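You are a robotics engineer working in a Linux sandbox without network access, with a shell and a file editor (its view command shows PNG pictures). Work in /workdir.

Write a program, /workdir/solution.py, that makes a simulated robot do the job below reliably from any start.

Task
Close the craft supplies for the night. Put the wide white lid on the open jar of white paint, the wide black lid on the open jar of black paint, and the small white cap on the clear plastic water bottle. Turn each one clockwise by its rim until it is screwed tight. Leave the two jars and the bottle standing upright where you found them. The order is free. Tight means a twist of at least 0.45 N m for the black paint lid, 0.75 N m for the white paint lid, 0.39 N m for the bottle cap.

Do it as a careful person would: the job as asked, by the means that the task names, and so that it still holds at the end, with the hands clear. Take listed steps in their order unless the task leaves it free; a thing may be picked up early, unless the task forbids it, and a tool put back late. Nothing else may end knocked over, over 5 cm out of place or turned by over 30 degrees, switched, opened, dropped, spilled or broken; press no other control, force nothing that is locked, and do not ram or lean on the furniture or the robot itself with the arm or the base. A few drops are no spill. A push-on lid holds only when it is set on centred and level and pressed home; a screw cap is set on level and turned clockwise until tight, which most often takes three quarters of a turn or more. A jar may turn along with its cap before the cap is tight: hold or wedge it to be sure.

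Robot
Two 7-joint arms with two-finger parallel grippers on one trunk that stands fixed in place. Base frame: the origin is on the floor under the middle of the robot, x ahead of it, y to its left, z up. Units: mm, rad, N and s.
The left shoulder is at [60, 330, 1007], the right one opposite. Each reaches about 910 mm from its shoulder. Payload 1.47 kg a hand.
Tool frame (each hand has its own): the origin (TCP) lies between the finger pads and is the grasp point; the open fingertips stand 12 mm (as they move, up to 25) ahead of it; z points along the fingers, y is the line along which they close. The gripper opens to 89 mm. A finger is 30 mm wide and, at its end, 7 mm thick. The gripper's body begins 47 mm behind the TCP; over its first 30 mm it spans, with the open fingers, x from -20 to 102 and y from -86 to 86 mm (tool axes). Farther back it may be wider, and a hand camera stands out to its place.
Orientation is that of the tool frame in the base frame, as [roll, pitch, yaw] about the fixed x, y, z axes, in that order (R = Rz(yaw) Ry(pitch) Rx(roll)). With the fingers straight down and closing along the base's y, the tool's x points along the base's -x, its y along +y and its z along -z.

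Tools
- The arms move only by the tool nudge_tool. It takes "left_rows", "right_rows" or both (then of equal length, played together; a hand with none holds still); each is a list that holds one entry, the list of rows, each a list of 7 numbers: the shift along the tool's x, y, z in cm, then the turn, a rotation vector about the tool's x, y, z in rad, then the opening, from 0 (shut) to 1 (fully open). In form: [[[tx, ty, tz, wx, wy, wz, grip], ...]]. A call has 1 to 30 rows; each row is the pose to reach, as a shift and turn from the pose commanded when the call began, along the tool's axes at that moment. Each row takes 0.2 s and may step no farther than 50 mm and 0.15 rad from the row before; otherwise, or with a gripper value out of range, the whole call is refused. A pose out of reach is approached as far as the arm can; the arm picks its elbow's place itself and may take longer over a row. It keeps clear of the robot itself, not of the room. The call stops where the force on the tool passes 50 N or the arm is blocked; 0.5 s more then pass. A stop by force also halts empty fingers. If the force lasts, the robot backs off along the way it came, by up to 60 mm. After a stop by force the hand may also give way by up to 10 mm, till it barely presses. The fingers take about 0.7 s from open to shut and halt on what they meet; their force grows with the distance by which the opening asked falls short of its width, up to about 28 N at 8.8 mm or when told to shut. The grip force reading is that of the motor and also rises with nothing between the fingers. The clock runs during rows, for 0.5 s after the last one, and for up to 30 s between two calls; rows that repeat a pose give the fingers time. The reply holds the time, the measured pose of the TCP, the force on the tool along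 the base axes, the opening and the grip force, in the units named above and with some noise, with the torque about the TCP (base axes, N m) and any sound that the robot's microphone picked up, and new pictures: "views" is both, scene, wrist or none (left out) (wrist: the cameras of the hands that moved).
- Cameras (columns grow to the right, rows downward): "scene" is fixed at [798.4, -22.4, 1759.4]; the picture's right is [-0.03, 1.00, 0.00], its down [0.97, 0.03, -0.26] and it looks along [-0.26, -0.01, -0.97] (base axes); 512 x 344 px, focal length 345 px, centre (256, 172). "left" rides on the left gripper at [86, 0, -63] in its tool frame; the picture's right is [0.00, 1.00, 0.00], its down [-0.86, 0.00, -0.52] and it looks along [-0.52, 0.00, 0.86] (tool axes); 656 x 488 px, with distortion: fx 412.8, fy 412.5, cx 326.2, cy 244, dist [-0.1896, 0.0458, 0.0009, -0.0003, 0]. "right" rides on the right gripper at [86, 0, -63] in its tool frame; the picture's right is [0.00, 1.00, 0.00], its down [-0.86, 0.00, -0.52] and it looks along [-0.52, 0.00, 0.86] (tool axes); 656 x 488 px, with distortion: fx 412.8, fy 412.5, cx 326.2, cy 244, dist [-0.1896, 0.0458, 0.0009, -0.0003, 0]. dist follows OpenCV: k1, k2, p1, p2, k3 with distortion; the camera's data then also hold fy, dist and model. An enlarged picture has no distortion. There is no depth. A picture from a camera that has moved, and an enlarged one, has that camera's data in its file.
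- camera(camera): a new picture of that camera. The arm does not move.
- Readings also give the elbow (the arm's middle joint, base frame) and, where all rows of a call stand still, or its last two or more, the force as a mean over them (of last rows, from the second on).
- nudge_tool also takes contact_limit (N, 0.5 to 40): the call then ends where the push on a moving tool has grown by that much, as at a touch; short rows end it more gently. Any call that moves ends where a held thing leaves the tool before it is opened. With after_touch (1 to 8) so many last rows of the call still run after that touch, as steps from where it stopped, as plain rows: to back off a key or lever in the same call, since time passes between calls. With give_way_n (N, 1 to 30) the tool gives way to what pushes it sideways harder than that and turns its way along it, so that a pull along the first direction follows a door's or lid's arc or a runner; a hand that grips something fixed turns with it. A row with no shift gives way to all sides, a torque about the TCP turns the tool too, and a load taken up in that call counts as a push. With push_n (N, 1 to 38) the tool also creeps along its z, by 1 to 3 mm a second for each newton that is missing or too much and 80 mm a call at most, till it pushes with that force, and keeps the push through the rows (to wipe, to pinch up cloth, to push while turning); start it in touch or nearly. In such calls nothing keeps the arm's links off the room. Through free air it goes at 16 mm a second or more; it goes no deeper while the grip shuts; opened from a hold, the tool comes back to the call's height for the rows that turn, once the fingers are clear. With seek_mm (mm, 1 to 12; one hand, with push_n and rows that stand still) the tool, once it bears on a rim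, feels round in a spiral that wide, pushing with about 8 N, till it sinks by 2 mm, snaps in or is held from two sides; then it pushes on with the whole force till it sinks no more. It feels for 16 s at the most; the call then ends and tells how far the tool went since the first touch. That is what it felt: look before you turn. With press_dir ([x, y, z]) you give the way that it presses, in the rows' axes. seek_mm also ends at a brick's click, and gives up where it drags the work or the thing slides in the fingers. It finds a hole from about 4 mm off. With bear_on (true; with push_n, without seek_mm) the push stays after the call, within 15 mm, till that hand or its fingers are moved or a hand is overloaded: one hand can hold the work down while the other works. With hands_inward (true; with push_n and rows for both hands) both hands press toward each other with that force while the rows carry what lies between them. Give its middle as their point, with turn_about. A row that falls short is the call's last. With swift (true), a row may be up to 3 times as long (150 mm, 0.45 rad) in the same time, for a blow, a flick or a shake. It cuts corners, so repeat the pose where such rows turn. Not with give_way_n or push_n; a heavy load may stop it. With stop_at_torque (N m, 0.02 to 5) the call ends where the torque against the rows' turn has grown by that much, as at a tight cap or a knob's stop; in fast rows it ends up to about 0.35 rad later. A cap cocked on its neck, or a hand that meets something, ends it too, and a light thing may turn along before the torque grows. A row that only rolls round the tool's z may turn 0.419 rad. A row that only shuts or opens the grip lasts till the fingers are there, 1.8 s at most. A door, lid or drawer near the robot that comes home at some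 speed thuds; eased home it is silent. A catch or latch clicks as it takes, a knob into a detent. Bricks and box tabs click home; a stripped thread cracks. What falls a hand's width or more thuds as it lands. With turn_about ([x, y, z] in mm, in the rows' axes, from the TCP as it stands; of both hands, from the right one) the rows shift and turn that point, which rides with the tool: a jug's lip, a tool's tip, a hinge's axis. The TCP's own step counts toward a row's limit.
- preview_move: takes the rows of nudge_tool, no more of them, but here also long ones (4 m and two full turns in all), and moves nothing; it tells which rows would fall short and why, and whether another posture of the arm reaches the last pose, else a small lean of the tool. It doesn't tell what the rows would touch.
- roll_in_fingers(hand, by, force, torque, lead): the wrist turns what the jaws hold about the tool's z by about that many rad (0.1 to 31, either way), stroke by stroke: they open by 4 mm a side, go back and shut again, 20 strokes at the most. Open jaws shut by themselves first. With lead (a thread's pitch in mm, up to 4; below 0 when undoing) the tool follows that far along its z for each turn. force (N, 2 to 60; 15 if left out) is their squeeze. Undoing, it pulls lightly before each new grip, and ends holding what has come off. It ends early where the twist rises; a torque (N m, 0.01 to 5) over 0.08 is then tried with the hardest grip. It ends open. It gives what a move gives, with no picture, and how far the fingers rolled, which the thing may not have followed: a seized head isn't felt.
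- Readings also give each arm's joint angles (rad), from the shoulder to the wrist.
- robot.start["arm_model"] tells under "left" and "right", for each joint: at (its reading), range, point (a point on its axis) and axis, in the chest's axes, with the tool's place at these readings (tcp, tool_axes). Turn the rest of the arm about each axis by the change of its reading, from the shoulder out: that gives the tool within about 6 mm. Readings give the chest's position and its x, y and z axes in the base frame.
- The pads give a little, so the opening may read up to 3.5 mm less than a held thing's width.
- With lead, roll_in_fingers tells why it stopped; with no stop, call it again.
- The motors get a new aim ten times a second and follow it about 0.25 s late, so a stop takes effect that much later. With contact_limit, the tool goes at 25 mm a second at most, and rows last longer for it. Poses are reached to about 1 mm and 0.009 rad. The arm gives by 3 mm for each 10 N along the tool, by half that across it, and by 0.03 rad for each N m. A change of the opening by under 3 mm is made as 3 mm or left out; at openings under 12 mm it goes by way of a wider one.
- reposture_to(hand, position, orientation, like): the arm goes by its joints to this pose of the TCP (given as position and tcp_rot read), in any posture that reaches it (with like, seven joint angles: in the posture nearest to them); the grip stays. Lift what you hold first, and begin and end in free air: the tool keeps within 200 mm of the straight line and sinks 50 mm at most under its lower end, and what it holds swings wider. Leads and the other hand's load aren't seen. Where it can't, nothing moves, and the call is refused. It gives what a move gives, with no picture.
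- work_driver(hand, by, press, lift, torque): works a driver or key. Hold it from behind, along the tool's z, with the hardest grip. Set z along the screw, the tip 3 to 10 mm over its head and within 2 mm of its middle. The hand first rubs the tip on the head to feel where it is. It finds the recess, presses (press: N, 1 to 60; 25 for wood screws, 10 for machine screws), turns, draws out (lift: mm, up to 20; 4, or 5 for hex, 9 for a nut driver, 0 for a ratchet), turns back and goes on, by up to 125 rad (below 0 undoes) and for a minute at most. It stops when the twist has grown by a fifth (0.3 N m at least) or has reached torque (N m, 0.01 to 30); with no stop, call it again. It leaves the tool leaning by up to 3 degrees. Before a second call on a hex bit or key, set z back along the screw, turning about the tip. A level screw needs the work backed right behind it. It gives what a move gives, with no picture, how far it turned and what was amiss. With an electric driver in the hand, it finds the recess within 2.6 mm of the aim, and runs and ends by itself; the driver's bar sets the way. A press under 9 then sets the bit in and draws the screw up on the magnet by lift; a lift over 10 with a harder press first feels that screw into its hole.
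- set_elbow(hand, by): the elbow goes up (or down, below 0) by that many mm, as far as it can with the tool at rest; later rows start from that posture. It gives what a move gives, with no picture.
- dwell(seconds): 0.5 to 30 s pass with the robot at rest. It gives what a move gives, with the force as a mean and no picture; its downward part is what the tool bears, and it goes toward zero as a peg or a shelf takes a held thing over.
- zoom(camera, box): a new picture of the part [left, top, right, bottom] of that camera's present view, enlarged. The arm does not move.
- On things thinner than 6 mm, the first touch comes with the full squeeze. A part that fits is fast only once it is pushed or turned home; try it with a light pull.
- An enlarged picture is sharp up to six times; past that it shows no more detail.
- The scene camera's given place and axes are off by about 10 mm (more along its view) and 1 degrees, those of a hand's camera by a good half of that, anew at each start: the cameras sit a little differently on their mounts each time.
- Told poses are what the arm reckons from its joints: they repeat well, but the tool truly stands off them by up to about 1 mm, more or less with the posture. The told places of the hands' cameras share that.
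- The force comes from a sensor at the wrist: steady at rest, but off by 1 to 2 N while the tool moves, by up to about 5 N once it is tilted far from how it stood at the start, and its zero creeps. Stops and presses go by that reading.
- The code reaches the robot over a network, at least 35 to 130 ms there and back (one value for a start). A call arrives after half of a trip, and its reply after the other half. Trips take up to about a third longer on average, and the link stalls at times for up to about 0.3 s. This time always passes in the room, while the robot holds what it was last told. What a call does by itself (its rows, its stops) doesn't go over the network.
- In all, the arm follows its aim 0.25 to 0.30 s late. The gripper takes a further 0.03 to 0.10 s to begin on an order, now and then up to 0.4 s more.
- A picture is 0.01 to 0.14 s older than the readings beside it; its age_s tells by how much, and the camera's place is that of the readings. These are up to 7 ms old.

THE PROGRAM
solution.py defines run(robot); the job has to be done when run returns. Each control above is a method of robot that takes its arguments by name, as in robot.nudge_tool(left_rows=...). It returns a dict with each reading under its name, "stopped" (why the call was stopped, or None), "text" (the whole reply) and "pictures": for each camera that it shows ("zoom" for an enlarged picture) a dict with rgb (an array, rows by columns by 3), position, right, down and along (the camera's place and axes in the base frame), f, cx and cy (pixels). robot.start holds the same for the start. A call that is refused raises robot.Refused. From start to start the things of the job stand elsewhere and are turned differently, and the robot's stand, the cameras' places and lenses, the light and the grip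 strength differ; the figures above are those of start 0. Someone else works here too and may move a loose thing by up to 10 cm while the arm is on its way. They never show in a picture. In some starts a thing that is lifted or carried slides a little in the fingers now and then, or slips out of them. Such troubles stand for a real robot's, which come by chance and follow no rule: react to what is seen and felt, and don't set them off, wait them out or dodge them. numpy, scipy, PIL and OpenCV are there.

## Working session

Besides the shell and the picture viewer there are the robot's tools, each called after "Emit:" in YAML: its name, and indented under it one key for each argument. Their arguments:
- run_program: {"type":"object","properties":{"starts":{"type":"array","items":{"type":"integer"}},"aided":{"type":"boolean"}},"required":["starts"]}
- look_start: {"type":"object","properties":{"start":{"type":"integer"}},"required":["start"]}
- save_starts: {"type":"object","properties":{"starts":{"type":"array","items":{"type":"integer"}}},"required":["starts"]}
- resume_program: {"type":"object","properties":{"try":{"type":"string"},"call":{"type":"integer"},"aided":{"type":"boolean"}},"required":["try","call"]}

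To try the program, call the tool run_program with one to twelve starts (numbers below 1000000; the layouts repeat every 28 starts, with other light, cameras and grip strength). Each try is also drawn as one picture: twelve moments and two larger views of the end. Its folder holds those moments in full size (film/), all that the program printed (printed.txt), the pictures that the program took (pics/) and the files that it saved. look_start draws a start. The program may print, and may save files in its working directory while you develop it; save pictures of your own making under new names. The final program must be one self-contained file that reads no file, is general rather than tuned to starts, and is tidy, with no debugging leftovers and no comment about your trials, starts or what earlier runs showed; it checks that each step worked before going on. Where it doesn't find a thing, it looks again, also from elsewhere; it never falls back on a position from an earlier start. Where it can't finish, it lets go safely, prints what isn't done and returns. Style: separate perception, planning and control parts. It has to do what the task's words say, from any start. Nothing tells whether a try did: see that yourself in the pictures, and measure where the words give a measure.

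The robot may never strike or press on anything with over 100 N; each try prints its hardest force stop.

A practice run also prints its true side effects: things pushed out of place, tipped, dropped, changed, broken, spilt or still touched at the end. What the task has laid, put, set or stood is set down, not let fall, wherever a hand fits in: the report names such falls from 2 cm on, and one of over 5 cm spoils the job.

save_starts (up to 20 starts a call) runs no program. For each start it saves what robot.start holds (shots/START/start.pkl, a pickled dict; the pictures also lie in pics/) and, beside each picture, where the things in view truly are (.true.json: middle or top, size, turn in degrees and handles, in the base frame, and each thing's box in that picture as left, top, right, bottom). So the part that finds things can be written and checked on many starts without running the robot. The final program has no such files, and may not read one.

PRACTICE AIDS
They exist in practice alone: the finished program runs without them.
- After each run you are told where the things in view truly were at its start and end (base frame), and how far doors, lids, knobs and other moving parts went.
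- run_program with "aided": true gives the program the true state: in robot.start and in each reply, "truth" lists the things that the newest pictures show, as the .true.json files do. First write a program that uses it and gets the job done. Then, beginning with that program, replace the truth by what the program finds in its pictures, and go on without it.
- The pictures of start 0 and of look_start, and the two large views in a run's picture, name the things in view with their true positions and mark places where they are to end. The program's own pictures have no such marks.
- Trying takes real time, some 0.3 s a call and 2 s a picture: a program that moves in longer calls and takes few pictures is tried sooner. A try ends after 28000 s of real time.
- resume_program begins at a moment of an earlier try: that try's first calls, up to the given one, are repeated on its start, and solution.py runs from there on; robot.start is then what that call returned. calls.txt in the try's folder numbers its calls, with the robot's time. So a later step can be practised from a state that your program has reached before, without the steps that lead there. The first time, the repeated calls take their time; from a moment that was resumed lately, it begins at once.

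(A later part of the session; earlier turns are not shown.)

View /workdir/tmp/ends.png

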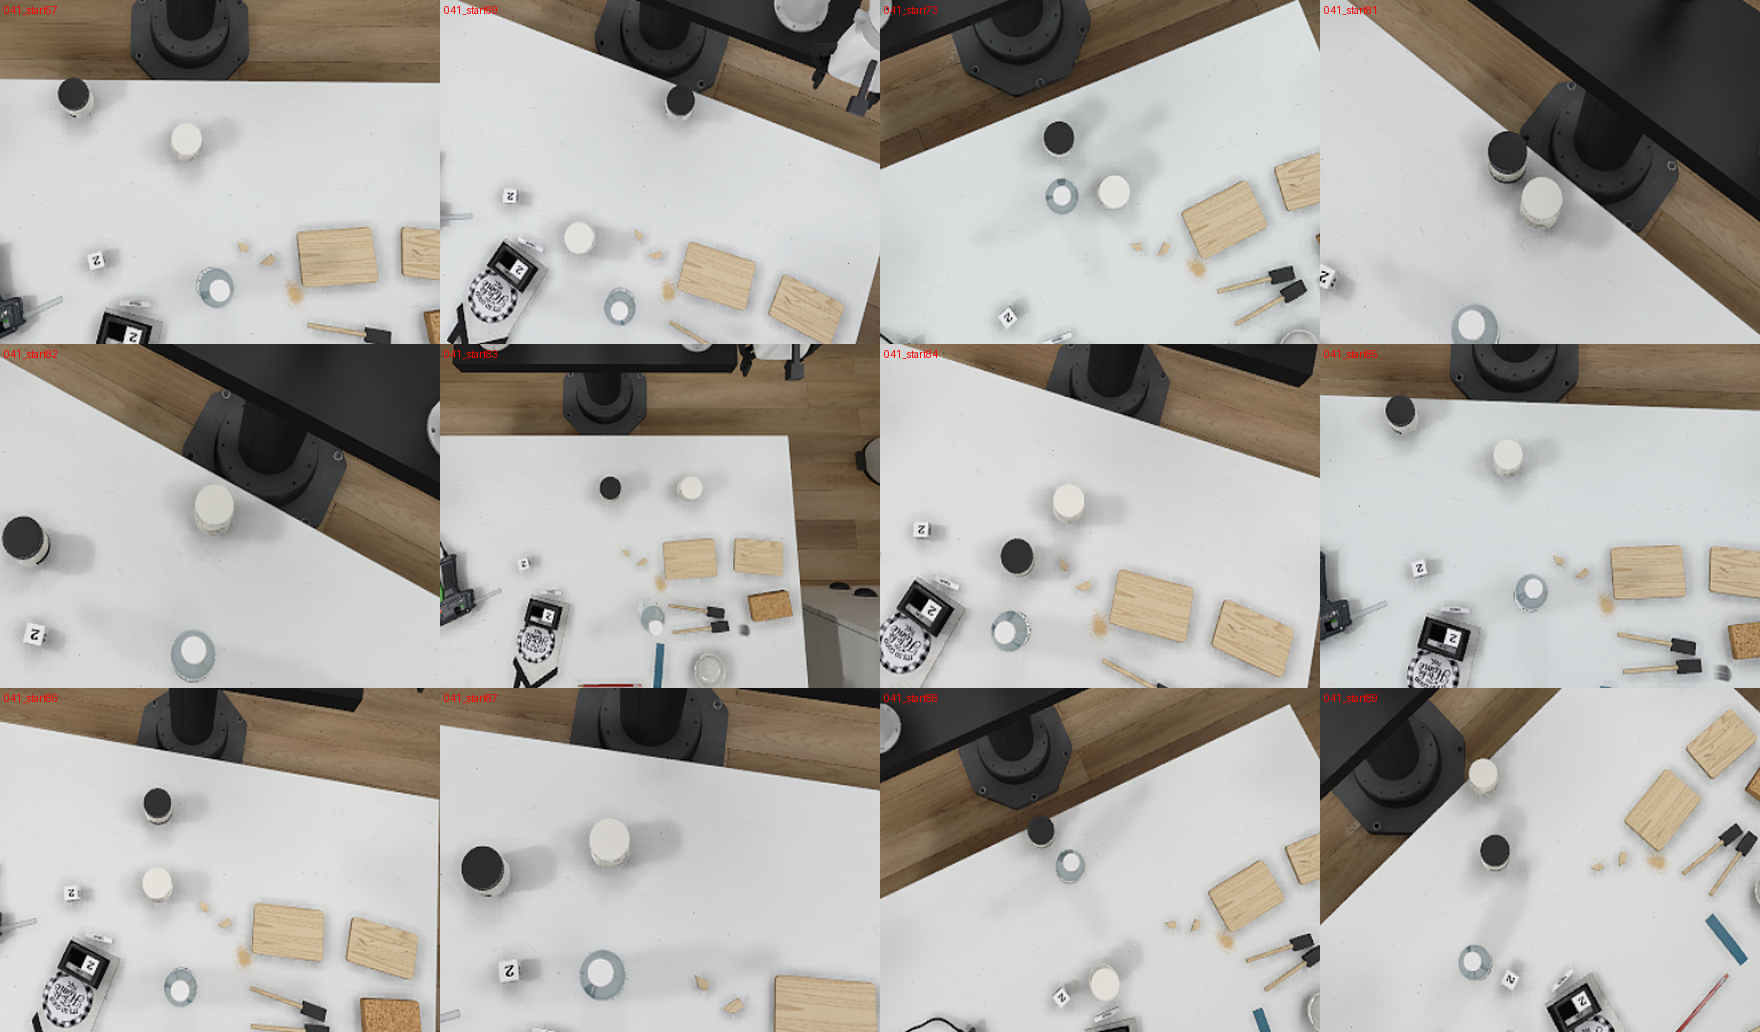

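```bash
cd /workdir && for n in 57 81 82; do echo "=== $n"; grep -v "^  locate\|^  strokes\|^  sag\|^  set down" runs/041_start$n/log.txt | cut -c1-250; done
```

```text
=== 57
calibrated table 761.4 [ 2.4 -1.4 -2.6] [-0.2 -1.2 -1.6] c44 t60
survey {'black jar': ([491.0, -251.0], 0.6), 'white jar': ([576.0, -22.0], 0.8), 'bottle': ([836.0, 33.0], 0.9), 'black lid': ([581.0, -170.0], 0.5), 'white lid': ([580.0, 169.0], nan), 'cap': ([719.0, -131.0], nan)} c48 t60
== close black jar hold left -40 t23 lean 20 stroke [-22.5 -57.5] pick -28 tallest 50.0 plan 2.0s
  grasped black jar w 61.6 gf 28.2 F [-0.6, 0.7, 0.9] c54 t82
  grasped black lid w 60.9 gf 27.5 F [0.0, 0.2, 0.3] c60 t94
  held black lid slid [-0.3 -0.   0.2] tilt 1 c62 t98
  SETON black lid pecks 1 at [-0.4 -0.5] z [ 0.1  0.4 -6.3] c69 t112
  grasped black lid w 60.9 gf 27.3 F [0.3, -0.1, 0.6] c72 t116
  TIGHTEN True needed 0.45 zero 0.03 0.25 0.29 0.32 0.37 0.41 0.47 0.46 0.57 0.59 F [-0.3, -0.9, 0.2] c113 t188
survey {'black jar': ([491.0, -250.0], 0.5), 'white jar': ([576.0, -22.0], 0.8), 'bottle': ([836.0, 33.0], 1.0), 'white lid': ([580.0, 169.0], 1.3), 'cap': ([720.0, -131.0], 0.8)} c127 t210
== close white jar hold right 115 t23 lean 20 stroke [132.5  97.5] pick 118 tallest 50.0 plan 0.3s
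  grasped white jar w 61.2 gf 27.5 F [0.6, 0.2, 0.4] c133 t224
  grasped white lid w 59.5 gf 27.3 F [-0.1, 0.2, 0.6] c139 t234
   STOP stopped in row 9 (left hand): the held thing left the tool; the commanded pose is now the measured one c140 t234
MOVEFAIL from [579.8  170.5  785.1    2.06   1.92] to [576.4  -22.16 881.08   2.31   1.92] ended [579.6  153.4  881.3    2.08   1.92] [-0.12  0.24  0.4   2.12  0.3   0.58  2.1 ] ["left joints allow a turn about the tool's z of: [6.109, -1.047]", 'sto
Trying again, because the left hand was stopped: stopped in row 9 (left hand): the held thing left the tool; the commanded pose is now the measured one.
survey {'black jar': ([491.0, -250.0], 0.5), 'white jar': ([577.0, -22.0], 0.8), 'bottle': ([836.0, 33.0], 1.0), 'white lid': ([586.0, 146.0], 24.3), 'cap': ([719.0, -131.0], 0.9)} c155 t261
== close white jar hold left -25 t23 lean 20 stroke [ -7.5 -42.5] pick -78 tallest 50.0 plan 1.5s
  grasped white jar w 60.5 gf 27.9 F [-0.6, 0.2, 0.8] c162 t278
  grasped white lid w 60.9 gf 27.6 F [0.5, 0.2, 0.2] c169 t291
   STOP stopped in row 5 (right hand): the held thing left the tool; the commanded pose is now the measured one c170 t291
MOVEFAIL from [587.5  148.3  784.8   -1.36   1.92] to [576.14 -21.55 881.08  -0.13   1.92] ended [586.7  162.2  826.6   -1.36   1.92] [ 0.39  0.99  0.48  1.12 -0.1   0.94  2.05] ["right joints allow a turn about the tool's z of: [1.222, -5.411]", 'st
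Trying again, because the right hand was stopped: stopped in row 5 (right hand): the held thing left the tool; the commanded pose is now the measured one.
survey {'black jar': ([491.0, -250.0], 0.5), 'white jar': ([576.0, -22.0], 1.2), 'bottle': ([836.0, 33.0], 1.0), 'white lid': ([593.0, 151.0], 7.5), 'cap': ([719.0, -131.0], 0.9)} c187 t321
== carry white jar right t90 [30.5 30.5] to [620.   0.] lift 12 2 tallest 50.0 plan 0.9s
  grasped white jar w 59.8 gf 27.8 F [0.2, -0.1, 0.2] c194 t337
survey {'black jar': ([491.0, -250.0], 0.5), 'white jar': ([620.0, -1.0], 0.5), 'bottle': ([836.0, 33.0], 1.0), 'white lid': ([593.0, 151.0], 0.9), 'cap': ([719.0, -131.0], 0.9)} c211 t360
== close white jar hold right 70 t23 lean 20 stroke [87.5 52.5] pick 86 tallest 50.0 plan 0.1s
  grasped white lid w 60.5 gf 28.1 F [0.1, 0.2, 0.3] c224 t386
  held white lid slid [ 0.5 -1.1 -0.1] tilt 1 c226 t391
  SETON white lid pecks 6 at [-1.6  0.2] z [ 0.4 -0.5  0.6 -1.3  0.6 -0.9  0.5 -6.5] c243 t420
  grasped white lid w 59.8 gf 27.9 F [-0.2, 0.4, 1.0] c246 t424
  TIGHTEN True needed 0.75 zero 0.00 0.27 0.33 0.41 0.46 0.52 0.62 0.68 0.75 0.82 0.89 0.96 1.01 F [0.7, 0.7, 0.4] c286 t492
survey {'black jar': ([491.0, -250.0], 0.5), 'white jar': ([618.0, -0.0], 1.1), 'bottle': ([836.0, 33.0], 1.0), 'cap': ([719.0, -131.0], 0.9)} c301 t516
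== carry white jar right t90 [30.6 30.8] to [576.  -20.5] lift 12 2 tallest 50.0 plan 0.0s
  grasped white jar w 59.8 gf 28.0 F [0.5, -0.2, 0.0] c308 t532
survey {'black jar': ([491.0, -250.0], 0.5), 'white jar': ([577.0, -21.0], 1.0), 'bottle': ([836.0, 33.0], 1.0), 'cap': ([719.0, -131.0], 0.9)} c325 t555
== carry bottle left t10 [-20.9   4.1] to [620. 120.] lift 12 3 tallest 50.0 plan 0.4s
  grasped bottle w 61.2 gf 27.7 F [-1.0, 0.6, 1.4] c332 t570
survey {'black jar': ([491.0, -250.0], 0.5), 'white jar': ([577.0, -22.0], 1.0), 'bottle': ([618.0, 121.0], 3.2), 'cap': ([719.0, -131.0], 0.9)} c366 t620
== close bottle hold left -70 t10 lean 20 stroke [ -82.5 -117.5] pick -88 tallest 50.0 plan 0.1s
  grasped cap w 31.1 gf 27.4 F [0.7, 0.5, 0.2] c378 t644
  held cap slid [ 0.9 -0.   1.9] tilt 3 c381 t652
  SETON cap pecks 2 at [-1.8 -0.8] z [ -1.4  -0.6  -0.6 -10.5] c390 t669
  grasped cap w 31.1 gf 27.6 F [1.6, 0.0, -0.1] c393 t673
  TIGHTEN True needed 0.39 zero 0.04 0.26 0.28 0.33 0.37 0.40 0.43 0.49 0.52 F [-1.1, 0.5, 0.1] c433 t741
survey {'black jar': ([491.0, -250.0], 0.5), 'white jar': ([577.0, -22.0], 1.0), 'bottle': ([618.0, 121.0], 3.0)} c447 t763
== carry bottle left t10 [  3.7 -21. ] to [836.2  32.2] lift 12 3 tallest 50.0 plan 0.1s
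  grasped bottle w 61.6 gf 27.7 F [-1.0, 0.0, 3.5] c454 t779
survey {'black jar': ([491.0, -250.0], 0.5), 'white jar': ([577.0, -21.0], 1.0), 'bottle': ([836.0, 33.0], 1.0)} c490 t831
All three lids are screwed tight.
END c490 t831 real 1566
=== 81
calibrated table 760.6 [ 4.   1.8 -3.3] [ 0.5  7.8 12.2] c44 t57
survey {'black jar': ([387.0, -39.0], 0.7), 'white jar': ([408.0, 48.0], 0.6), 'bottle': ([607.0, 84.0], 0.6), 'black lid': ([479.0, -120.0], 0.8), 'white lid': ([479.0, 220.0], 0.6), 'cap': ([619.0, -80.0], 0.7)} c48 t57
== carry black jar left t90 [-48.5 -73.5] to [460. 120.] lift 12 4 tallest 50.0 plan 7.4s
  grasped black jar w 59.5 gf 28.1 F [0.2, 0.2, 0.3] c55 t84
survey {'black jar': ([461.0, 120.0], 0.6), 'white jar': ([408.0, 47.0], 0.4), 'bottle': ([607.0, 84.0], 0.6), 'black lid': ([479.0, -120.0], 0.8), 'white lid': ([479.0, 220.0], 0.6), 'cap': ([619.0, -80.0], 0.7)} c100 t141
== close black jar hold left -70 t23 lean 20 stroke [-52.5 -87.5] pick -48 tallest 50.0 plan 0.1s
  grasped black lid w 60.8 gf 27.9 F [0.1, -1.5, -0.1] c113 t165
   STOP stopped in row 7 (right hand): the held thing left the tool; the commanded pose is now the measured one c114 t165
MOVEFAIL from [ 477.3  -120.    785.2    -0.84    1.91] to [460.89 119.91 880.31  -0.92   1.92] ended [ 478.9  -120.2   863.3    -0.85    1.92] [-0.    0.24  0.35  2.08  0.29  0.99  1.02] ["right joints allow a turn about the tool's z of: [2.094, -4.
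Trying again, because the right hand was stopped: stopped in row 7 (right hand): the held thing left the tool; the commanded pose is now the measured one.
survey {'black jar': ([461.0, 119.0], 1.1), 'white jar': ([408.0, 47.0], 0.4), 'bottle': ([607.0, 84.0], 0.6), 'black lid': ([481.0, -118.0], 1.0), 'white lid': ([479.0, 220.0], 0.6), 'cap': ([619.0, -80.0], 0.7)} c130 t190
== close black jar hold left -55 t23 lean 20 stroke [-37.5 -72.5] pick -33 tallest 50.0 plan 0.2s
  grasped black jar w 61.5 gf 28.4 F [-0.5, -0.1, 0.2] c136 t204
  grasped black lid w 60.8 gf 27.8 F [0.3, -1.3, -0.1] c142 t213
  held black lid slid [ 1.3 -0.6  1.3] tilt 1 c144 t218
  SETON black lid pecks 2 at [0.4 1. ] z [-0.3 -0.1 -0.5 -6.7] c153 t235
  grasped black lid w 60.8 gf 27.9 F [0.2, -1.1, -0.1] c156 t238
  TIGHTEN True needed 0.45 zero -0.06 0.28 0.30 0.33 0.38 0.44 0.48 0.50 0.54 0.60 0.64 F [0.0, -2.0, -0.4] c198 t308
survey {'black jar': ([460.0, 119.0], 0.7), 'white jar': ([408.0, 47.0], 0.4), 'bottle': ([607.0, 84.0], 0.6), 'white lid': ([479.0, 220.0], 0.6), 'cap': ([619.0, -80.0], 0.7)} c212 t330
== carry black jar left t90 [-73.7 -48.6] to [386.3 -39.3] lift 12 4 tallest 50.0 plan 0.1s
  grasped black jar w 59.5 gf 27.9 F [0.3, -0.1, 0.2] c219 t343
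Trying again, because the black jar slid down in the fingers.
survey {'black jar': ([461.0, 119.0], 1.4), 'white jar': ([408.0, 47.0], 0.4), 'bottle': ([607.0, 84.0], 0.6), 'white lid': ([479.0, 220.0], 0.6), 'cap': ([619.0, -80.0], 0.7)} c232 t357
== carry black jar left t90 [-73.9 -48.6] to [386.3 -39.3] lift 12 4 tallest 50.0 plan 0.1s
survey {'black jar': ([387.0, -37.0], 1.6), 'white jar': ([408.0, 48.0], 0.6), 'bottle': ([607.0, 84.0], 0.6), 'white lid': ([479.0, 220.0], 0.6), 'cap': ([619.0, -80.0], 0.7)} c284 t428
== carry white jar left t90 [-61.9 -36.9] to [500.   0.] lift 12 3 tallest 50.0 plan 1.5s
  grasped white jar w 61.2 gf 28.1 F [0.0, -0.3, 0.4] c291 t443
survey {'black jar': ([387.0, -37.0], 1.6), 'white jar': ([502.0, -1.0], 0.2), 'bottle': ([607.0, 84.0], 0.6), 'white lid': ([479.0, 220.0], 0.6), 'cap': ([619.0, -80.0], 0.7)} c316 t476
== close white jar hold right 100 t23 lean 20 stroke [117.5  82.5] pick 120 tallest 50.0 plan 0.1s
  grasped white lid w 60.0 gf 27.1 F [1.2, 1.2, 2.9] c328 t499
  held white lid slid [-0.1  1.6  0.9] tilt 0 c330 t504
  SETON white lid pecks 10 at [ 0.9 -1.7] z [ 0.2  0.1  0.2 -0.  -0.   0.1  0.1  0.2 -0.   0.  -0.  -6.5] c355 t543
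  grasped white lid w 60.0 gf 27.9 F [-0.2, 0.0, 0.5] c358 t547
  TIGHTEN True needed 0.75 zero -0.02 0.22 0.23 0.33 0.41 0.48 0.55 0.64 0.69 0.75 0.84 0.88 0.97 1.02 F [2.4, -1.5, 2.6] c399 t619
survey {'black jar': ([387.0, -37.0], 1.6), 'white jar': ([502.0, -1.0], 0.6), 'bottle': ([607.0, 84.0], 0.6), 'cap': ([619.0, -80.0], 0.7)} c413 t639
== carry white jar left t90 [-36.8 -62. ] to [407.2  47.8] lift 12 3 tallest 50.0 plan 0.0s
  grasped white jar w 60.0 gf 27.9 F [0.3, 0.0, 0.5] c420 t653
survey {'black jar': ([387.0, -37.0], 1.6), 'white jar': ([408.0, 46.0], 0.2), 'bottle': ([607.0, 84.0], 0.6), 'cap': ([619.0, -80.0], 0.7)} c445 t686
== close bottle hold left -70 t10 lean 20 stroke [ -72.5 -127.5] pick -66 tallest 50.0 plan 0.1s
  grasped bottle w 61.2 gf 27.1 F [-0.9, 0.1, 2.8] c451 t698
  grasped cap w 31.2 gf 28.2 F [-0.8, -1.9, 2.0] c457 t708
  held cap slid [ 1.9 -3.6  2.2] tilt 1 c460 t714
  SETON cap pecks 38 at [ 4.4 -0.7] z [-1.1 -1.4 -1.2 -1.1 -1.1 -1.  -1.1 -0.9 -1.1 -1.1 -1.2 -1.1 -1.1 -1.  -1.2 -1.1 -1.3 -0.9 -1.2 -1.  -1.2 -1.  -1.  -1.1 -1.  -1.1 -1.  -0.8 -1.  -1.2 -1.1 -1.2 -0.9 -1.1 -0.9 -1.2 -0.5 -1.  -1.  -1.1] c540 t836
Trying again, because the cap does not go on as it sits in the fingers.
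   STOP stopped in row 6 (right hand): the held thing left the tool; the commanded pose is now the measured one c542 t839
MOVEFAIL from [610.3   82.8  975.4   -1.27   1.92] to [616.9  -77.6  828.5   -1.15   1.92] ended [617.7  -77.4  938.6   -1.15   1.92] [0.12 0.55 0.25 1.43 0.23 1.22 1.4 ] ["right joints allow a turn about the tool's z of: [1.745, -5.061]", 'heard: th
Trying again, because the right hand was stopped: stopped in row 6 (right hand): the held thing left the tool; the commanded pose is now the measured one.
survey {'black jar': ([387.0, -37.0], 1.6), 'white jar': ([408.0, 46.0], 0.2), 'bottle': ([608.0, 84.0], 0.7), 'cap': ([667.0, -190.0], 277.1)} c557 t862
== close bottle hold left -85 t10 lean 20 stroke [ -72.5 -127.5] pick 88 tallest 16.0 plan 2.4s
  grasped bottle w 59.5 gf 28.1 F [-0.3, 0.1, 0.2] c563 t877
  grasped cap w 31.2 gf 28.0 F [0.0, -0.2, 0.0] c569 t887
  held cap slid [ 0.8 -1.7  2.5] tilt 3 c572 t897
  SETON cap pecks 2 at [0.4 0.7] z [ -1.9  -0.8  -1.7 -10.7] c581 t914
  grasped cap w 31.2 gf 27.2 F [-0.8, -1.7, -0.5] c584 t917
  TIGHTEN True needed 0.39 zero -0.09 0.30 0.33 0.38 0.41 0.44 0.48 0.52 F [-1.5, -1.5, -1.0] c611 t968
survey {'black jar': ([387.0, -37.0], 1.6), 'white jar': ([408.0, 46.0], 0.2), 'bottle': ([608.0, 84.0], 0.8)} c625 t990
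All three lids are screwed tight.
END c625 t990 real 2201
=== 82
calibrated table 761.6 [-3.3  4.5  7.6] [ 0.6 -3.4  3.1] c44 t56
survey {'black jar': ([588.0, -226.0], 1.3), 'white jar': ([404.0, 9.0], 2.5), 'bottle': ([605.0, 81.0], 4.2), 'black lid': ([479.0, -122.0], 1.9), 'white lid': ([479.0, 217.0], 3.3), 'cap': ([619.0, -82.0], 2.5)} c48 t56
== close white jar hold right 70 t23 lean 20 stroke [87.5 52.5] pick 90 tallest 50.0 plan 0.5s
  grasped white jar w 61.6 gf 27.8 F [0.2, -0.4, -0.5] c55 t79
  grasped white lid w 59.9 gf 28.3 F [-0.3, 0.1, 0.4] c61 t88
   STOP stopped in row 14 (left hand): the held thing left the tool; the commanded pose is now the measured one c62 t88
MOVEFAIL from [478.8  218.7  784.9    1.57   1.92] to [404.12   9.02 881.34   1.53   1.92] ended [447.5  129.4  880.4    1.55   1.92] [-0.07 -0.05  0.42  2.4   0.53  0.74  1.52] ["left joints allow a turn about the tool's z of: [4.538, -1.396]", 'sto
Trying again, because the left hand was stopped: stopped in row 14 (left hand): the held thing left the tool; the commanded pose is now the measured one.
survey {'black jar': ([588.0, -226.0], 1.3), 'white jar': ([405.0, 9.0], 2.9), 'bottle': ([605.0, 81.0], 4.2), 'black lid': ([479.0, -122.0], 1.9), 'white lid': ([468.0, 218.0], 3.8), 'cap': ([619.0, -82.0], 2.5)} c78 t115
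== close white jar hold right 55 t23 lean 20 stroke [72.5 37.5] pick 75 tallest 50.0 plan 0.8s
  grasped white jar w 60.8 gf 27.2 F [0.3, -0.2, -0.6] c85 t131
  grasped white lid w 60.8 gf 28.2 F [0.0, 0.2, -0.1] c91 t140
  held white lid slid [1.3 0.9 1.8] tilt 1 c93 t146
  SETON white lid pecks 3 at [-1.3 -1.4] z [-0.3 -0.3 -0.7 -0.8 -7.1] c104 t164
  grasped white lid w 60.5 gf 28.0 F [-0.2, 0.0, 0.3] c107 t168
  TIGHTEN True needed 0.75 zero -0.05 0.31 0.40 0.46 0.55 0.59 0.67 0.75 0.78 0.85 0.95 0.98 F [0.1, -1.4, 0.2] c150 t240
survey {'black jar': ([588.0, -226.0], 1.3), 'white jar': ([404.0, 10.0], 2.2), 'bottle': ([605.0, 81.0], 4.2), 'black lid': ([479.0, -122.0], 1.9), 'cap': ([619.0, -82.0], 2.6)} c165 t262
== carry black jar right t90 [18.1 18.1] to [ 580. -160.] lift 12 2 tallest 50.0 plan 0.6s
  grasped black jar w 61.6 gf 27.6 F [0.5, 0.2, 0.1] c172 t276
survey {'black jar': ([580.0, -160.0], 1.6), 'white jar': ([404.0, 10.0], 2.2), 'bottle': ([605.0, 81.0], 4.2), 'black lid': ([480.0, -122.0], 1.8), 'cap': ([619.0, -82.0], 2.5)} c191 t300
== close black jar hold right 85 t23 lean 20 stroke [102.5  67.5] pick 88 tallest 50.0 plan 0.2s
  grasped black lid w 59.9 gf 28.1 F [0.2, 0.2, 0.3] c203 t323
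  held black lid slid [0.9 0.4 0.9] tilt 1 c205 t327
  SETON black lid pecks 1 at [-0.2 -0.2] z [-0.2 -0.1 -6.4] c212 t340
  grasped black lid w 59.9 gf 27.7 F [0.4, 0.2, 0.3] c215 t344
  TIGHTEN True needed 0.45 zero -0.02 0.30 0.33 0.37 0.42 0.43 0.51 0.54 0.60 0.63 F [-0.6, -0.2, 0.7] c256 t412
survey {'black jar': ([579.0, -160.0], 0.9), 'white jar': ([404.0, 10.0], 2.2), 'bottle': ([605.0, 81.0], 4.2), 'cap': ([619.0, -82.0], 2.5)} c270 t433
== carry black jar right t90 [18.2 18.4] to [ 588.  -226.4] lift 12 2 tallest 50.0 plan 0.0s
  grasped black jar w 61.6 gf 27.9 F [0.6, 0.3, 0.2] c277 t446
survey {'black jar': ([587.0, -227.0], 1.1), 'white jar': ([404.0, 10.0], 2.2), 'bottle': ([605.0, 81.0], 4.2), 'cap': ([619.0, -82.0], 2.5)} c296 t470
== close bottle hold left -70 t10 lean 20 stroke [ -72.5 -127.5] pick -66 tallest 50.0 plan 0.1s
  grasped bottle w 61.3 gf 28.4 F [-0.1, 0.6, 3.5] c302 t482
  grasped cap w 31.3 gf 27.9 F [0.2, 0.0, 0.1] c308 t491
  held cap slid [-0.2 -0.5  2.9] tilt 3 c311 t498
  SETON cap pecks 12 at [0.9 2.8] z [ -1.4  -2.1  -1.3  -1.5  -1.2  -1.2  -1.3  -1.1  -1.2  -1.3  -1.   -1.4  -1.3 -11.3] c340 t544
  grasped cap w 31.3 gf 27.5 F [1.2, -0.2, 0.2] c343 t548
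  TIGHTEN True needed 0.39 zero 0.04 0.13 0.19 0.21 0.26 0.29 0.34 0.36 0.41 0.44 0.48 0.53 F [0.5, -0.9, 0.3] c374 t602
survey {'black jar': ([587.0, -227.0], 1.1), 'white jar': ([404.0, 10.0], 2.2), 'bottle': ([605.0, 81.0], 4.3)} c388 t623
All three lids are screwed tight.
END c388 t623 real 1315
```

```bash
cd /workdir && cat src/10_view.py src/25_eyes.py; cat dev/x4.py
```

```text
# =============================================================================
# Perception: pictures and cameras
# =============================================================================

class View:
    """A picture with its camera.

    A camera's error is its shift and turn in its own axes, the shift of the
    picture's centre, and the part by which the focal length is longer than told.
    """

    def __init__(self, picture, error=np.zeros(9)):
        self.rgb = np.asarray(picture["rgb"], np.float32)
        self.grey = self.rgb.mean(2)
        axes = np.array([picture["right"], picture["down"], picture["along"]], float).T
        self.told = (np.array(picture["position"], float), Rotation.from_matrix(axes).as_matrix(),
                     np.array([picture["cx"], picture["cy"]]) - 0.5,
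                     np.array([picture["f"], picture.get("fy") or picture["f"]]))
        self.lens = np.zeros(5) if picture.get("dist") is None else np.array(picture["dist"], float)
        self.size = np.array(self.grey.shape[::-1])
        self.correct(error)

    def correct(self, error):
        position, axes, centre, focal = self.told
        self.position = position + axes @ error[:3]
        self.axes = axes @ Rotation.from_rotvec(error[3:6]).as_matrix()
        self.centre, self.focal = centre + error[6:8], focal * (1 + error[8])
        return self

    def project(self, points):
        """Pixels of points; those far outside the field of view land outside the picture."""
        local = (points - self.position) @ self.axes
        x, y = np.moveaxis(local[..., :2] / np.maximum(local[..., 2:], 1e-3), -1, 0)
        k1, k2, p1, p2, k3 = self.lens
        r2 = np.minimum(x * x + y * y, 2.0)
        scale = 1 + r2 * (k1 + r2 * (k2 + r2 * k3))
        bent = np.stack([x * scale + 2 * p1 * x * y + p2 * (r2 + 2 * x * x),
                         y * scale + 2 * p2 * x * y + p1 * (r2 + 2 * y * y)], -1)
        return np.clip(bent * self.focal + self.centre, -9999, 9999)

    def point_at(self, pixel, z):
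        """The point at a height that a pixel shows; for pictures without distortion."""
        ray = self.axes @ np.r_[(pixel - self.centre) / self.focal, 1.0]
        return self.position + ray * (z - self.position[2]) / ray[2]

    def shows(self, points, border=3):
        pixels = self.project(points)
        return ((pixels > border) & (pixels < self.size - border)).all(-1)

    def normals(self, points, tangents):
        """Directions in the picture that cross the edges, from their left to their right."""
        along = unit(self.project(points + 0.1 * tangents) - self.project(points) + 1e-9)
        return np.stack([-along[:, 1], along[:, 0]], -1)

    def grain(self, point):
        """Millimetres per pixel at a point."""
        return float((point - self.position) @ self.axes[:, 2] / self.focal[0])

    @cached_property
    def white(self):
        """The colour of the bare table: the commonest among the bright ones."""
        return np.median(self.rgb[self.grey >= 0.85 * np.percentile(self.grey[self.grey > 0], 85)], 0)

    @cached_property
    def edges(self):
        """Vectors toward the bright side of sharp edges, up to 1 long; soft shading gives none."""
        fine, coarse = gradient(blurred(self.grey, 0.9)), gradient(blurred(self.grey, 3.0))
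        slope = np.linalg.norm(fine, axis=2) + 1e-6
        sharp = np.maximum(slope - np.linalg.norm(coarse, axis=2), 0)
        return fine * (np.log1p(sharp / 0.7) / 4 / slope)[..., None]


def sample(image, pixels):
    """Values between the pixels, for a table of places; zero outside the picture."""
    return cv2.remap(image, pixels.astype(np.float32), None, cv2.INTER_LINEAR)


def blurred(image, sigma):
    return cv2.GaussianBlur(image, (0, 0), sigma)


def gradient(image):
    return np.dstack([cv2.Sobel(image, cv2.CV_32F, *order, scale=1 / 8) for order in ((1, 0), (0, 1))])


def table_grid(z, step):
    """Points all over the work area; rows run along x and columns along y."""
    xs, ys = (np.arange(low, high, step) for low, high in WORK_AREA)
    return np.stack(np.broadcast_arrays(xs[:, None], ys, z), -1)


def zoom_boxes(view, table):
    """Parts of the scene picture that cover the work area at about a millimetre per pixel."""
    pixels = view.project(table_grid(table, 20.0)).reshape(-1, 2)
    low, high = np.maximum(pixels.min(0), 0), np.minimum(pixels.max(0), view.size)
    size = np.minimum(view.size * 1.15 * view.focal[0] / (view.position[2] - table), high - low)
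    counts = np.ceil((high - low - 8) / (size - 8)).astype(int)
    corners = product(*(np.linspace(*limits) for limits in zip(low, high - size, counts)))
    return [[*map(float, corner), *map(float, corner + size)] for corner in corners]


def overhead_picture(views, table):
    """What a camera at the same place would see looking straight down, a pixel to the millimetre."""
    grid, position = table_grid(table, 1.0), views[0].position
    total, weights = 0.0, 1e-9
    for view in views:
        pixels = view.project(grid)
        weight = np.clip(np.minimum(pixels, view.size - 1 - pixels).min(-1), 0, 16).astype(np.float32)
        total, weights = total + weight[..., None] * sample(view.rgb, pixels), weights + weight
    return {"rgb": total / weights[..., None], "position": position, "right": (0, 1, 0), "down": (1, 0, 0),
            "along": (0, 0, -1), "f": position[2] - table,
            "cx": position[1] - grid[0, 0, 1] + 0.5, "cy": position[0] - grid[0, 0, 0] + 0.5}


# =============================================================================
# Perception: where the cameras truly sit
# =============================================================================

# Straight stretches of a finger's outline as its camera sees it, from the pad's middle at the tip.
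FINGER_OUTLINE = (((15.75, 7.05, -15), (15.75, 7.05, -5)), ((14.36, 5.9, -0.8), (14.36, 3.6, -0.8)),
                  ((10, 0.2, -1), (-10, 0.2, -1)), ((-15, 0.2, -6), (-15, 0.2, -24)))
HAND_CAMERA_SPREAD = np.r_[4.0, 4.0, 8.0, [rad(0.55)] * 3, 7.0, 7.0, 0.01]
SCENE_CAMERA_SPREAD = np.r_[8.0, 8.0, 18.0, [rad(1.0)] * 3, 15.0, 15.0, 0.01]


@dataclass(frozen=True)
class Calibration:
    """A camera's error as far as it is known.  The columns of doubt span what is still open."""
    error: np.ndarray
    doubt: np.ndarray

    @classmethod
    def unknown(cls, spread):
        return cls(np.zeros(9), np.diag(spread))


def brightest_of(views):
    """The last view with each pixel at its brightest, which leaves only the fingers dark."""
    merged = copy(views[-1])
    merged.grey = np.max([view.grey for view in views], 0)
    return merged


def finger_edges(opening):
    """Points on the fingers' outline in the tool frame, and tangents that have the finger at their left."""
    corners = np.array(FINGER_OUTLINE) + [0.0, opening / 2, fingertip(opening)]
    points = np.concatenate([np.linspace(a, b, 10) for a, b in corners])
    tangents = np.repeat(unit(corners[:, 1] - corners[:, 0]), 10, 0)
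    mirror = np.array([1.0, -1.0, 1.0])
    return np.vstack([points, points * mirror]), np.vstack([tangents, -tangents * mirror])


def rising_edges(grey, pixels, normals, reach):
    """How far along each normal the picture turns from dark to bright, and how sharply."""
    steps = np.linspace(-reach, reach, 4 * reach + 1)
    slopes = np.gradient(sample(grey, pixels[:, None] + steps[:, None] * normals[:, None]), steps, axis=1)
    peak, near = slopes.max(1), np.abs(steps - steps[slopes.argmax(1)][:, None]) < 2.1
    weights = np.maximum(slopes - 0.6 * peak[:, None], 0) * near
    return (weights @ steps) / (weights.sum(1) + 1e-9), peak


def calibrate_on_fingers(shots):
    """A hand camera's calibration from (view, tool frame, opening) shots of its own fingers."""
    spread = np.r_[HAND_CAMERA_SPREAD, 0.3, [0.6] * len(shots)]

    def outlines(guess):
        error = guess * spread
        for (view, (tcp, tool), opening), play in zip(shots, error[10:]):
            points, tangents = finger_edges(opening + play)
            yield view.correct(error[:9]), points @ tool.T + tcp, tangents @ tool.T

    def misses(guess):
        pixels = np.vstack([view.project(points) for view, points, _ in outlines(guess)])
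        return (((pixels - found) * normals).sum(1) + guess[9] * spread[9])[clear]

    guess = np.zeros(len(spread))
    for reach in (48, 36, 24, 12, 6, 3, 3):
        rows = []
        for view, points, tangents in outlines(guess):
            pixels, normals = view.project(points), view.normals(points, tangents)
            offsets, sharpness = rising_edges(blurred(view.grey, max(0.7, reach / 12)), pixels, normals, reach)
            rows.append((pixels + offsets[:, None] * normals, normals,
                         (sharpness > 0.4 * np.percentile(sharpness, 70)) & view.shows(points)))
        found, normals, clear = map(np.concatenate, zip(*rows))
        fit = least_squares(lambda x: np.r_[misses(x) / max(0.5, reach / 10), x], guess,
                            bounds=(-6.0, 6.0), loss="soft_l1")
        guess = fit.x
    if (np.abs(misses(guess)) < 0.8).sum() < 0.6 * len(clear):
        return Calibration.unknown(HAND_CAMERA_SPREAD)
    covariance = np.linalg.inv(fit.jac.T @ fit.jac)[:9, :9]
    return Calibration((guess * spread)[:9], spread[:9, None] * np.linalg.cholesky(covariance))
# =============================================================================
# Perception: taking the pictures
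# =============================================================================

class Eyes:
    """Takes pictures, corrects them by what is known of the cameras, and finds the things."""

    def __init__(self, robot):
        self.robot = robot
        self.table = USUAL_TABLE_HEIGHT
        self.errors = dict.fromkeys(("scene", *HANDS), np.zeros(9))
        self.overviews = []

    def hand_view(self, hand):
        return View(self.robot.camera(camera=hand)["pictures"][hand], self.errors[hand])

    def scene_view(self):
        boxes = zoom_boxes(View(self.robot.start["pictures"]["scene"]), USUAL_TABLE_HEIGHT)
        parts = [View(self.robot.zoom(camera="scene", box=box)["pictures"]["zoom"]) for box in boxes]
        return View(overhead_picture(parts, USUAL_TABLE_HEIGHT), self.errors["scene"])

    def calibrate(self, views, finger_shots):
        """From each hand's views of the table and its shots of its own fingers."""
        calibrations = {hand: calibrate_on_fingers(finger_shots[hand]) for hand in HANDS}
        calibrations["scene"] = Calibration.unknown(SCENE_CAMERA_SPREAD)
        scene = self.scene_view()
        rough = self.things_in(scene, THINGS, ())
        sightings = [("scene", scene, name, foot) for name, foot in rough.items()]
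        for hand in HANDS:
            for view in views[hand]:
                overhead = self.overhead(view.correct(calibrations[hand].error))
                sightings += [(hand, view, name, fit_place(view, LOOKS[name], foot, 2.0)[0])
                              for name, foot in self.things_in(overhead, rough, ()).items()
                              if np.linalg.norm(foot - rough[name]) < 90]
        if not sightings:
            raise Trouble("none of the things was found")
        self.errors, self.table = align_cameras(sightings, calibrations, self.table)
        self.overviews = [self.overhead(view.correct(self.errors[hand])) for hand in HANDS for view in views[hand]]

    def overhead(self, view):
        return View(overhead_picture([view], self.table))

    def things_in(self, overhead, names, closed):
        feet = {name: find_thing(overhead, name, closed, self.table) for name in names}
        return {name: foot for name, foot in feet.items() if foot is not None}

    def locate(self, hand, name, closed, guess):
        """The foot of a thing that should stand before the hand."""
        foot = fit_near(self.hand_view(hand), looks_of(name, closed), guess, 12.0)
        if foot is None:
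            raise Trouble(f"the {name} is not where it was seen")
        return foot

    def look_again(self, hand, name, foot):
        """A better foot for an open container that another hand has located."""
        return (foot + fit_place(self.hand_view(hand), LOOKS[name], foot, 4.0)[0]) / 2

    def sag(self, hand, name, closed, foot):
        """How far below the given foot a container hangs that is held from the side."""
        view, looks = self.hand_view(hand), looks_of(name, closed)
        return max(np.arange(0.0, 42.0, 4.0), key=lambda drop: fit_place(view, looks, foot - drop * UP, 2.0)[1])


X={}
def once(k):
    if k in X: return False
    X[k]=1; print('INJECT',k,T()); return True
def case():
    p=G['S'].eyes.robot.start['left_position']
    return min(POS,key=lambda n:np.linalg.norm(np.array(POS[n])-p))
_sv=Skills.survey
def survey(s):
    r=_sv(s)
    if case()==3 and once('moved lid'): r=r.moved('black lid',r.feet['black lid']+[-40,-30,0])
    if case()==15 and once('moved jar'): r=r.moved('black jar',r.feet['black jar']+[0,40,0])
    return r
Skills.survey=survey
_st=Skills.stroke
def stroke(s,h,a,sw):
    r=_st(s,h,a,sw)
    if case()==3 and once('abort stroke'): raise Trouble('injected')
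    return r
Skills.stroke=stroke
_so2=Skills.set_on
def set_on(s,plan,foot):
    job,hand,grip,heading=plan.job,plan.pick.hand,plan.grip,plan.stroke[0]
    if case() in (3,20) and (case()==20 or job.lid!='black lid') and once('false hit '+job.lid):
        rim=np.r_[foot[:2],grip.foot(s.loads[hand].taken_at)[2]+SHAPES[job.container].height]
        a=heading+(0 if case()==3 else 2.4)
        reached=s.tap(hand,rim+(3.0 if case()==3 else 4.5)*np.array([np.cos(a),np.sin(a),0]),heading,12.0); print('  at',reached-rim)
        s.release(hand); return reached
    if case()==18 and once('tilt '+job.lid):
        rim=np.r_[foot[:2],grip.foot(s.loads[hand].taken_at)[2]+SHAPES[job.container].height]
        g=replace(grip,tilt=grip.tilt+rad(8 if job.lid=='white lid' else -10)); s.loads[hand].grip=g
    return _so2(s,plan,foot)
Skills.set_on=set_on
_tk=Skills.take
def take(s,plan,way):
    w=_tk(s,plan,way)
    if case()==15 and plan.name in ('white lid','cap') and once('drop '+plan.name):
        s.hands.move(plan.hand,w[:1] if plan.name=='cap' else [w[0],shifted(w[0],50*UP)]); s.hands.set_opening(plan.hand,plan.grip.opening); s.hands.set_opening(plan.hand,0.); raise Trouble('dropped')
    return w
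Skills.take=take
POS={3: [379.3, 98.5, 1165.5], 15: [363.8, 145.5, 1160.1], 20: [412.8, 210.2, 1152.8], 18: [360.3, 153.3, 1165.7]}
```

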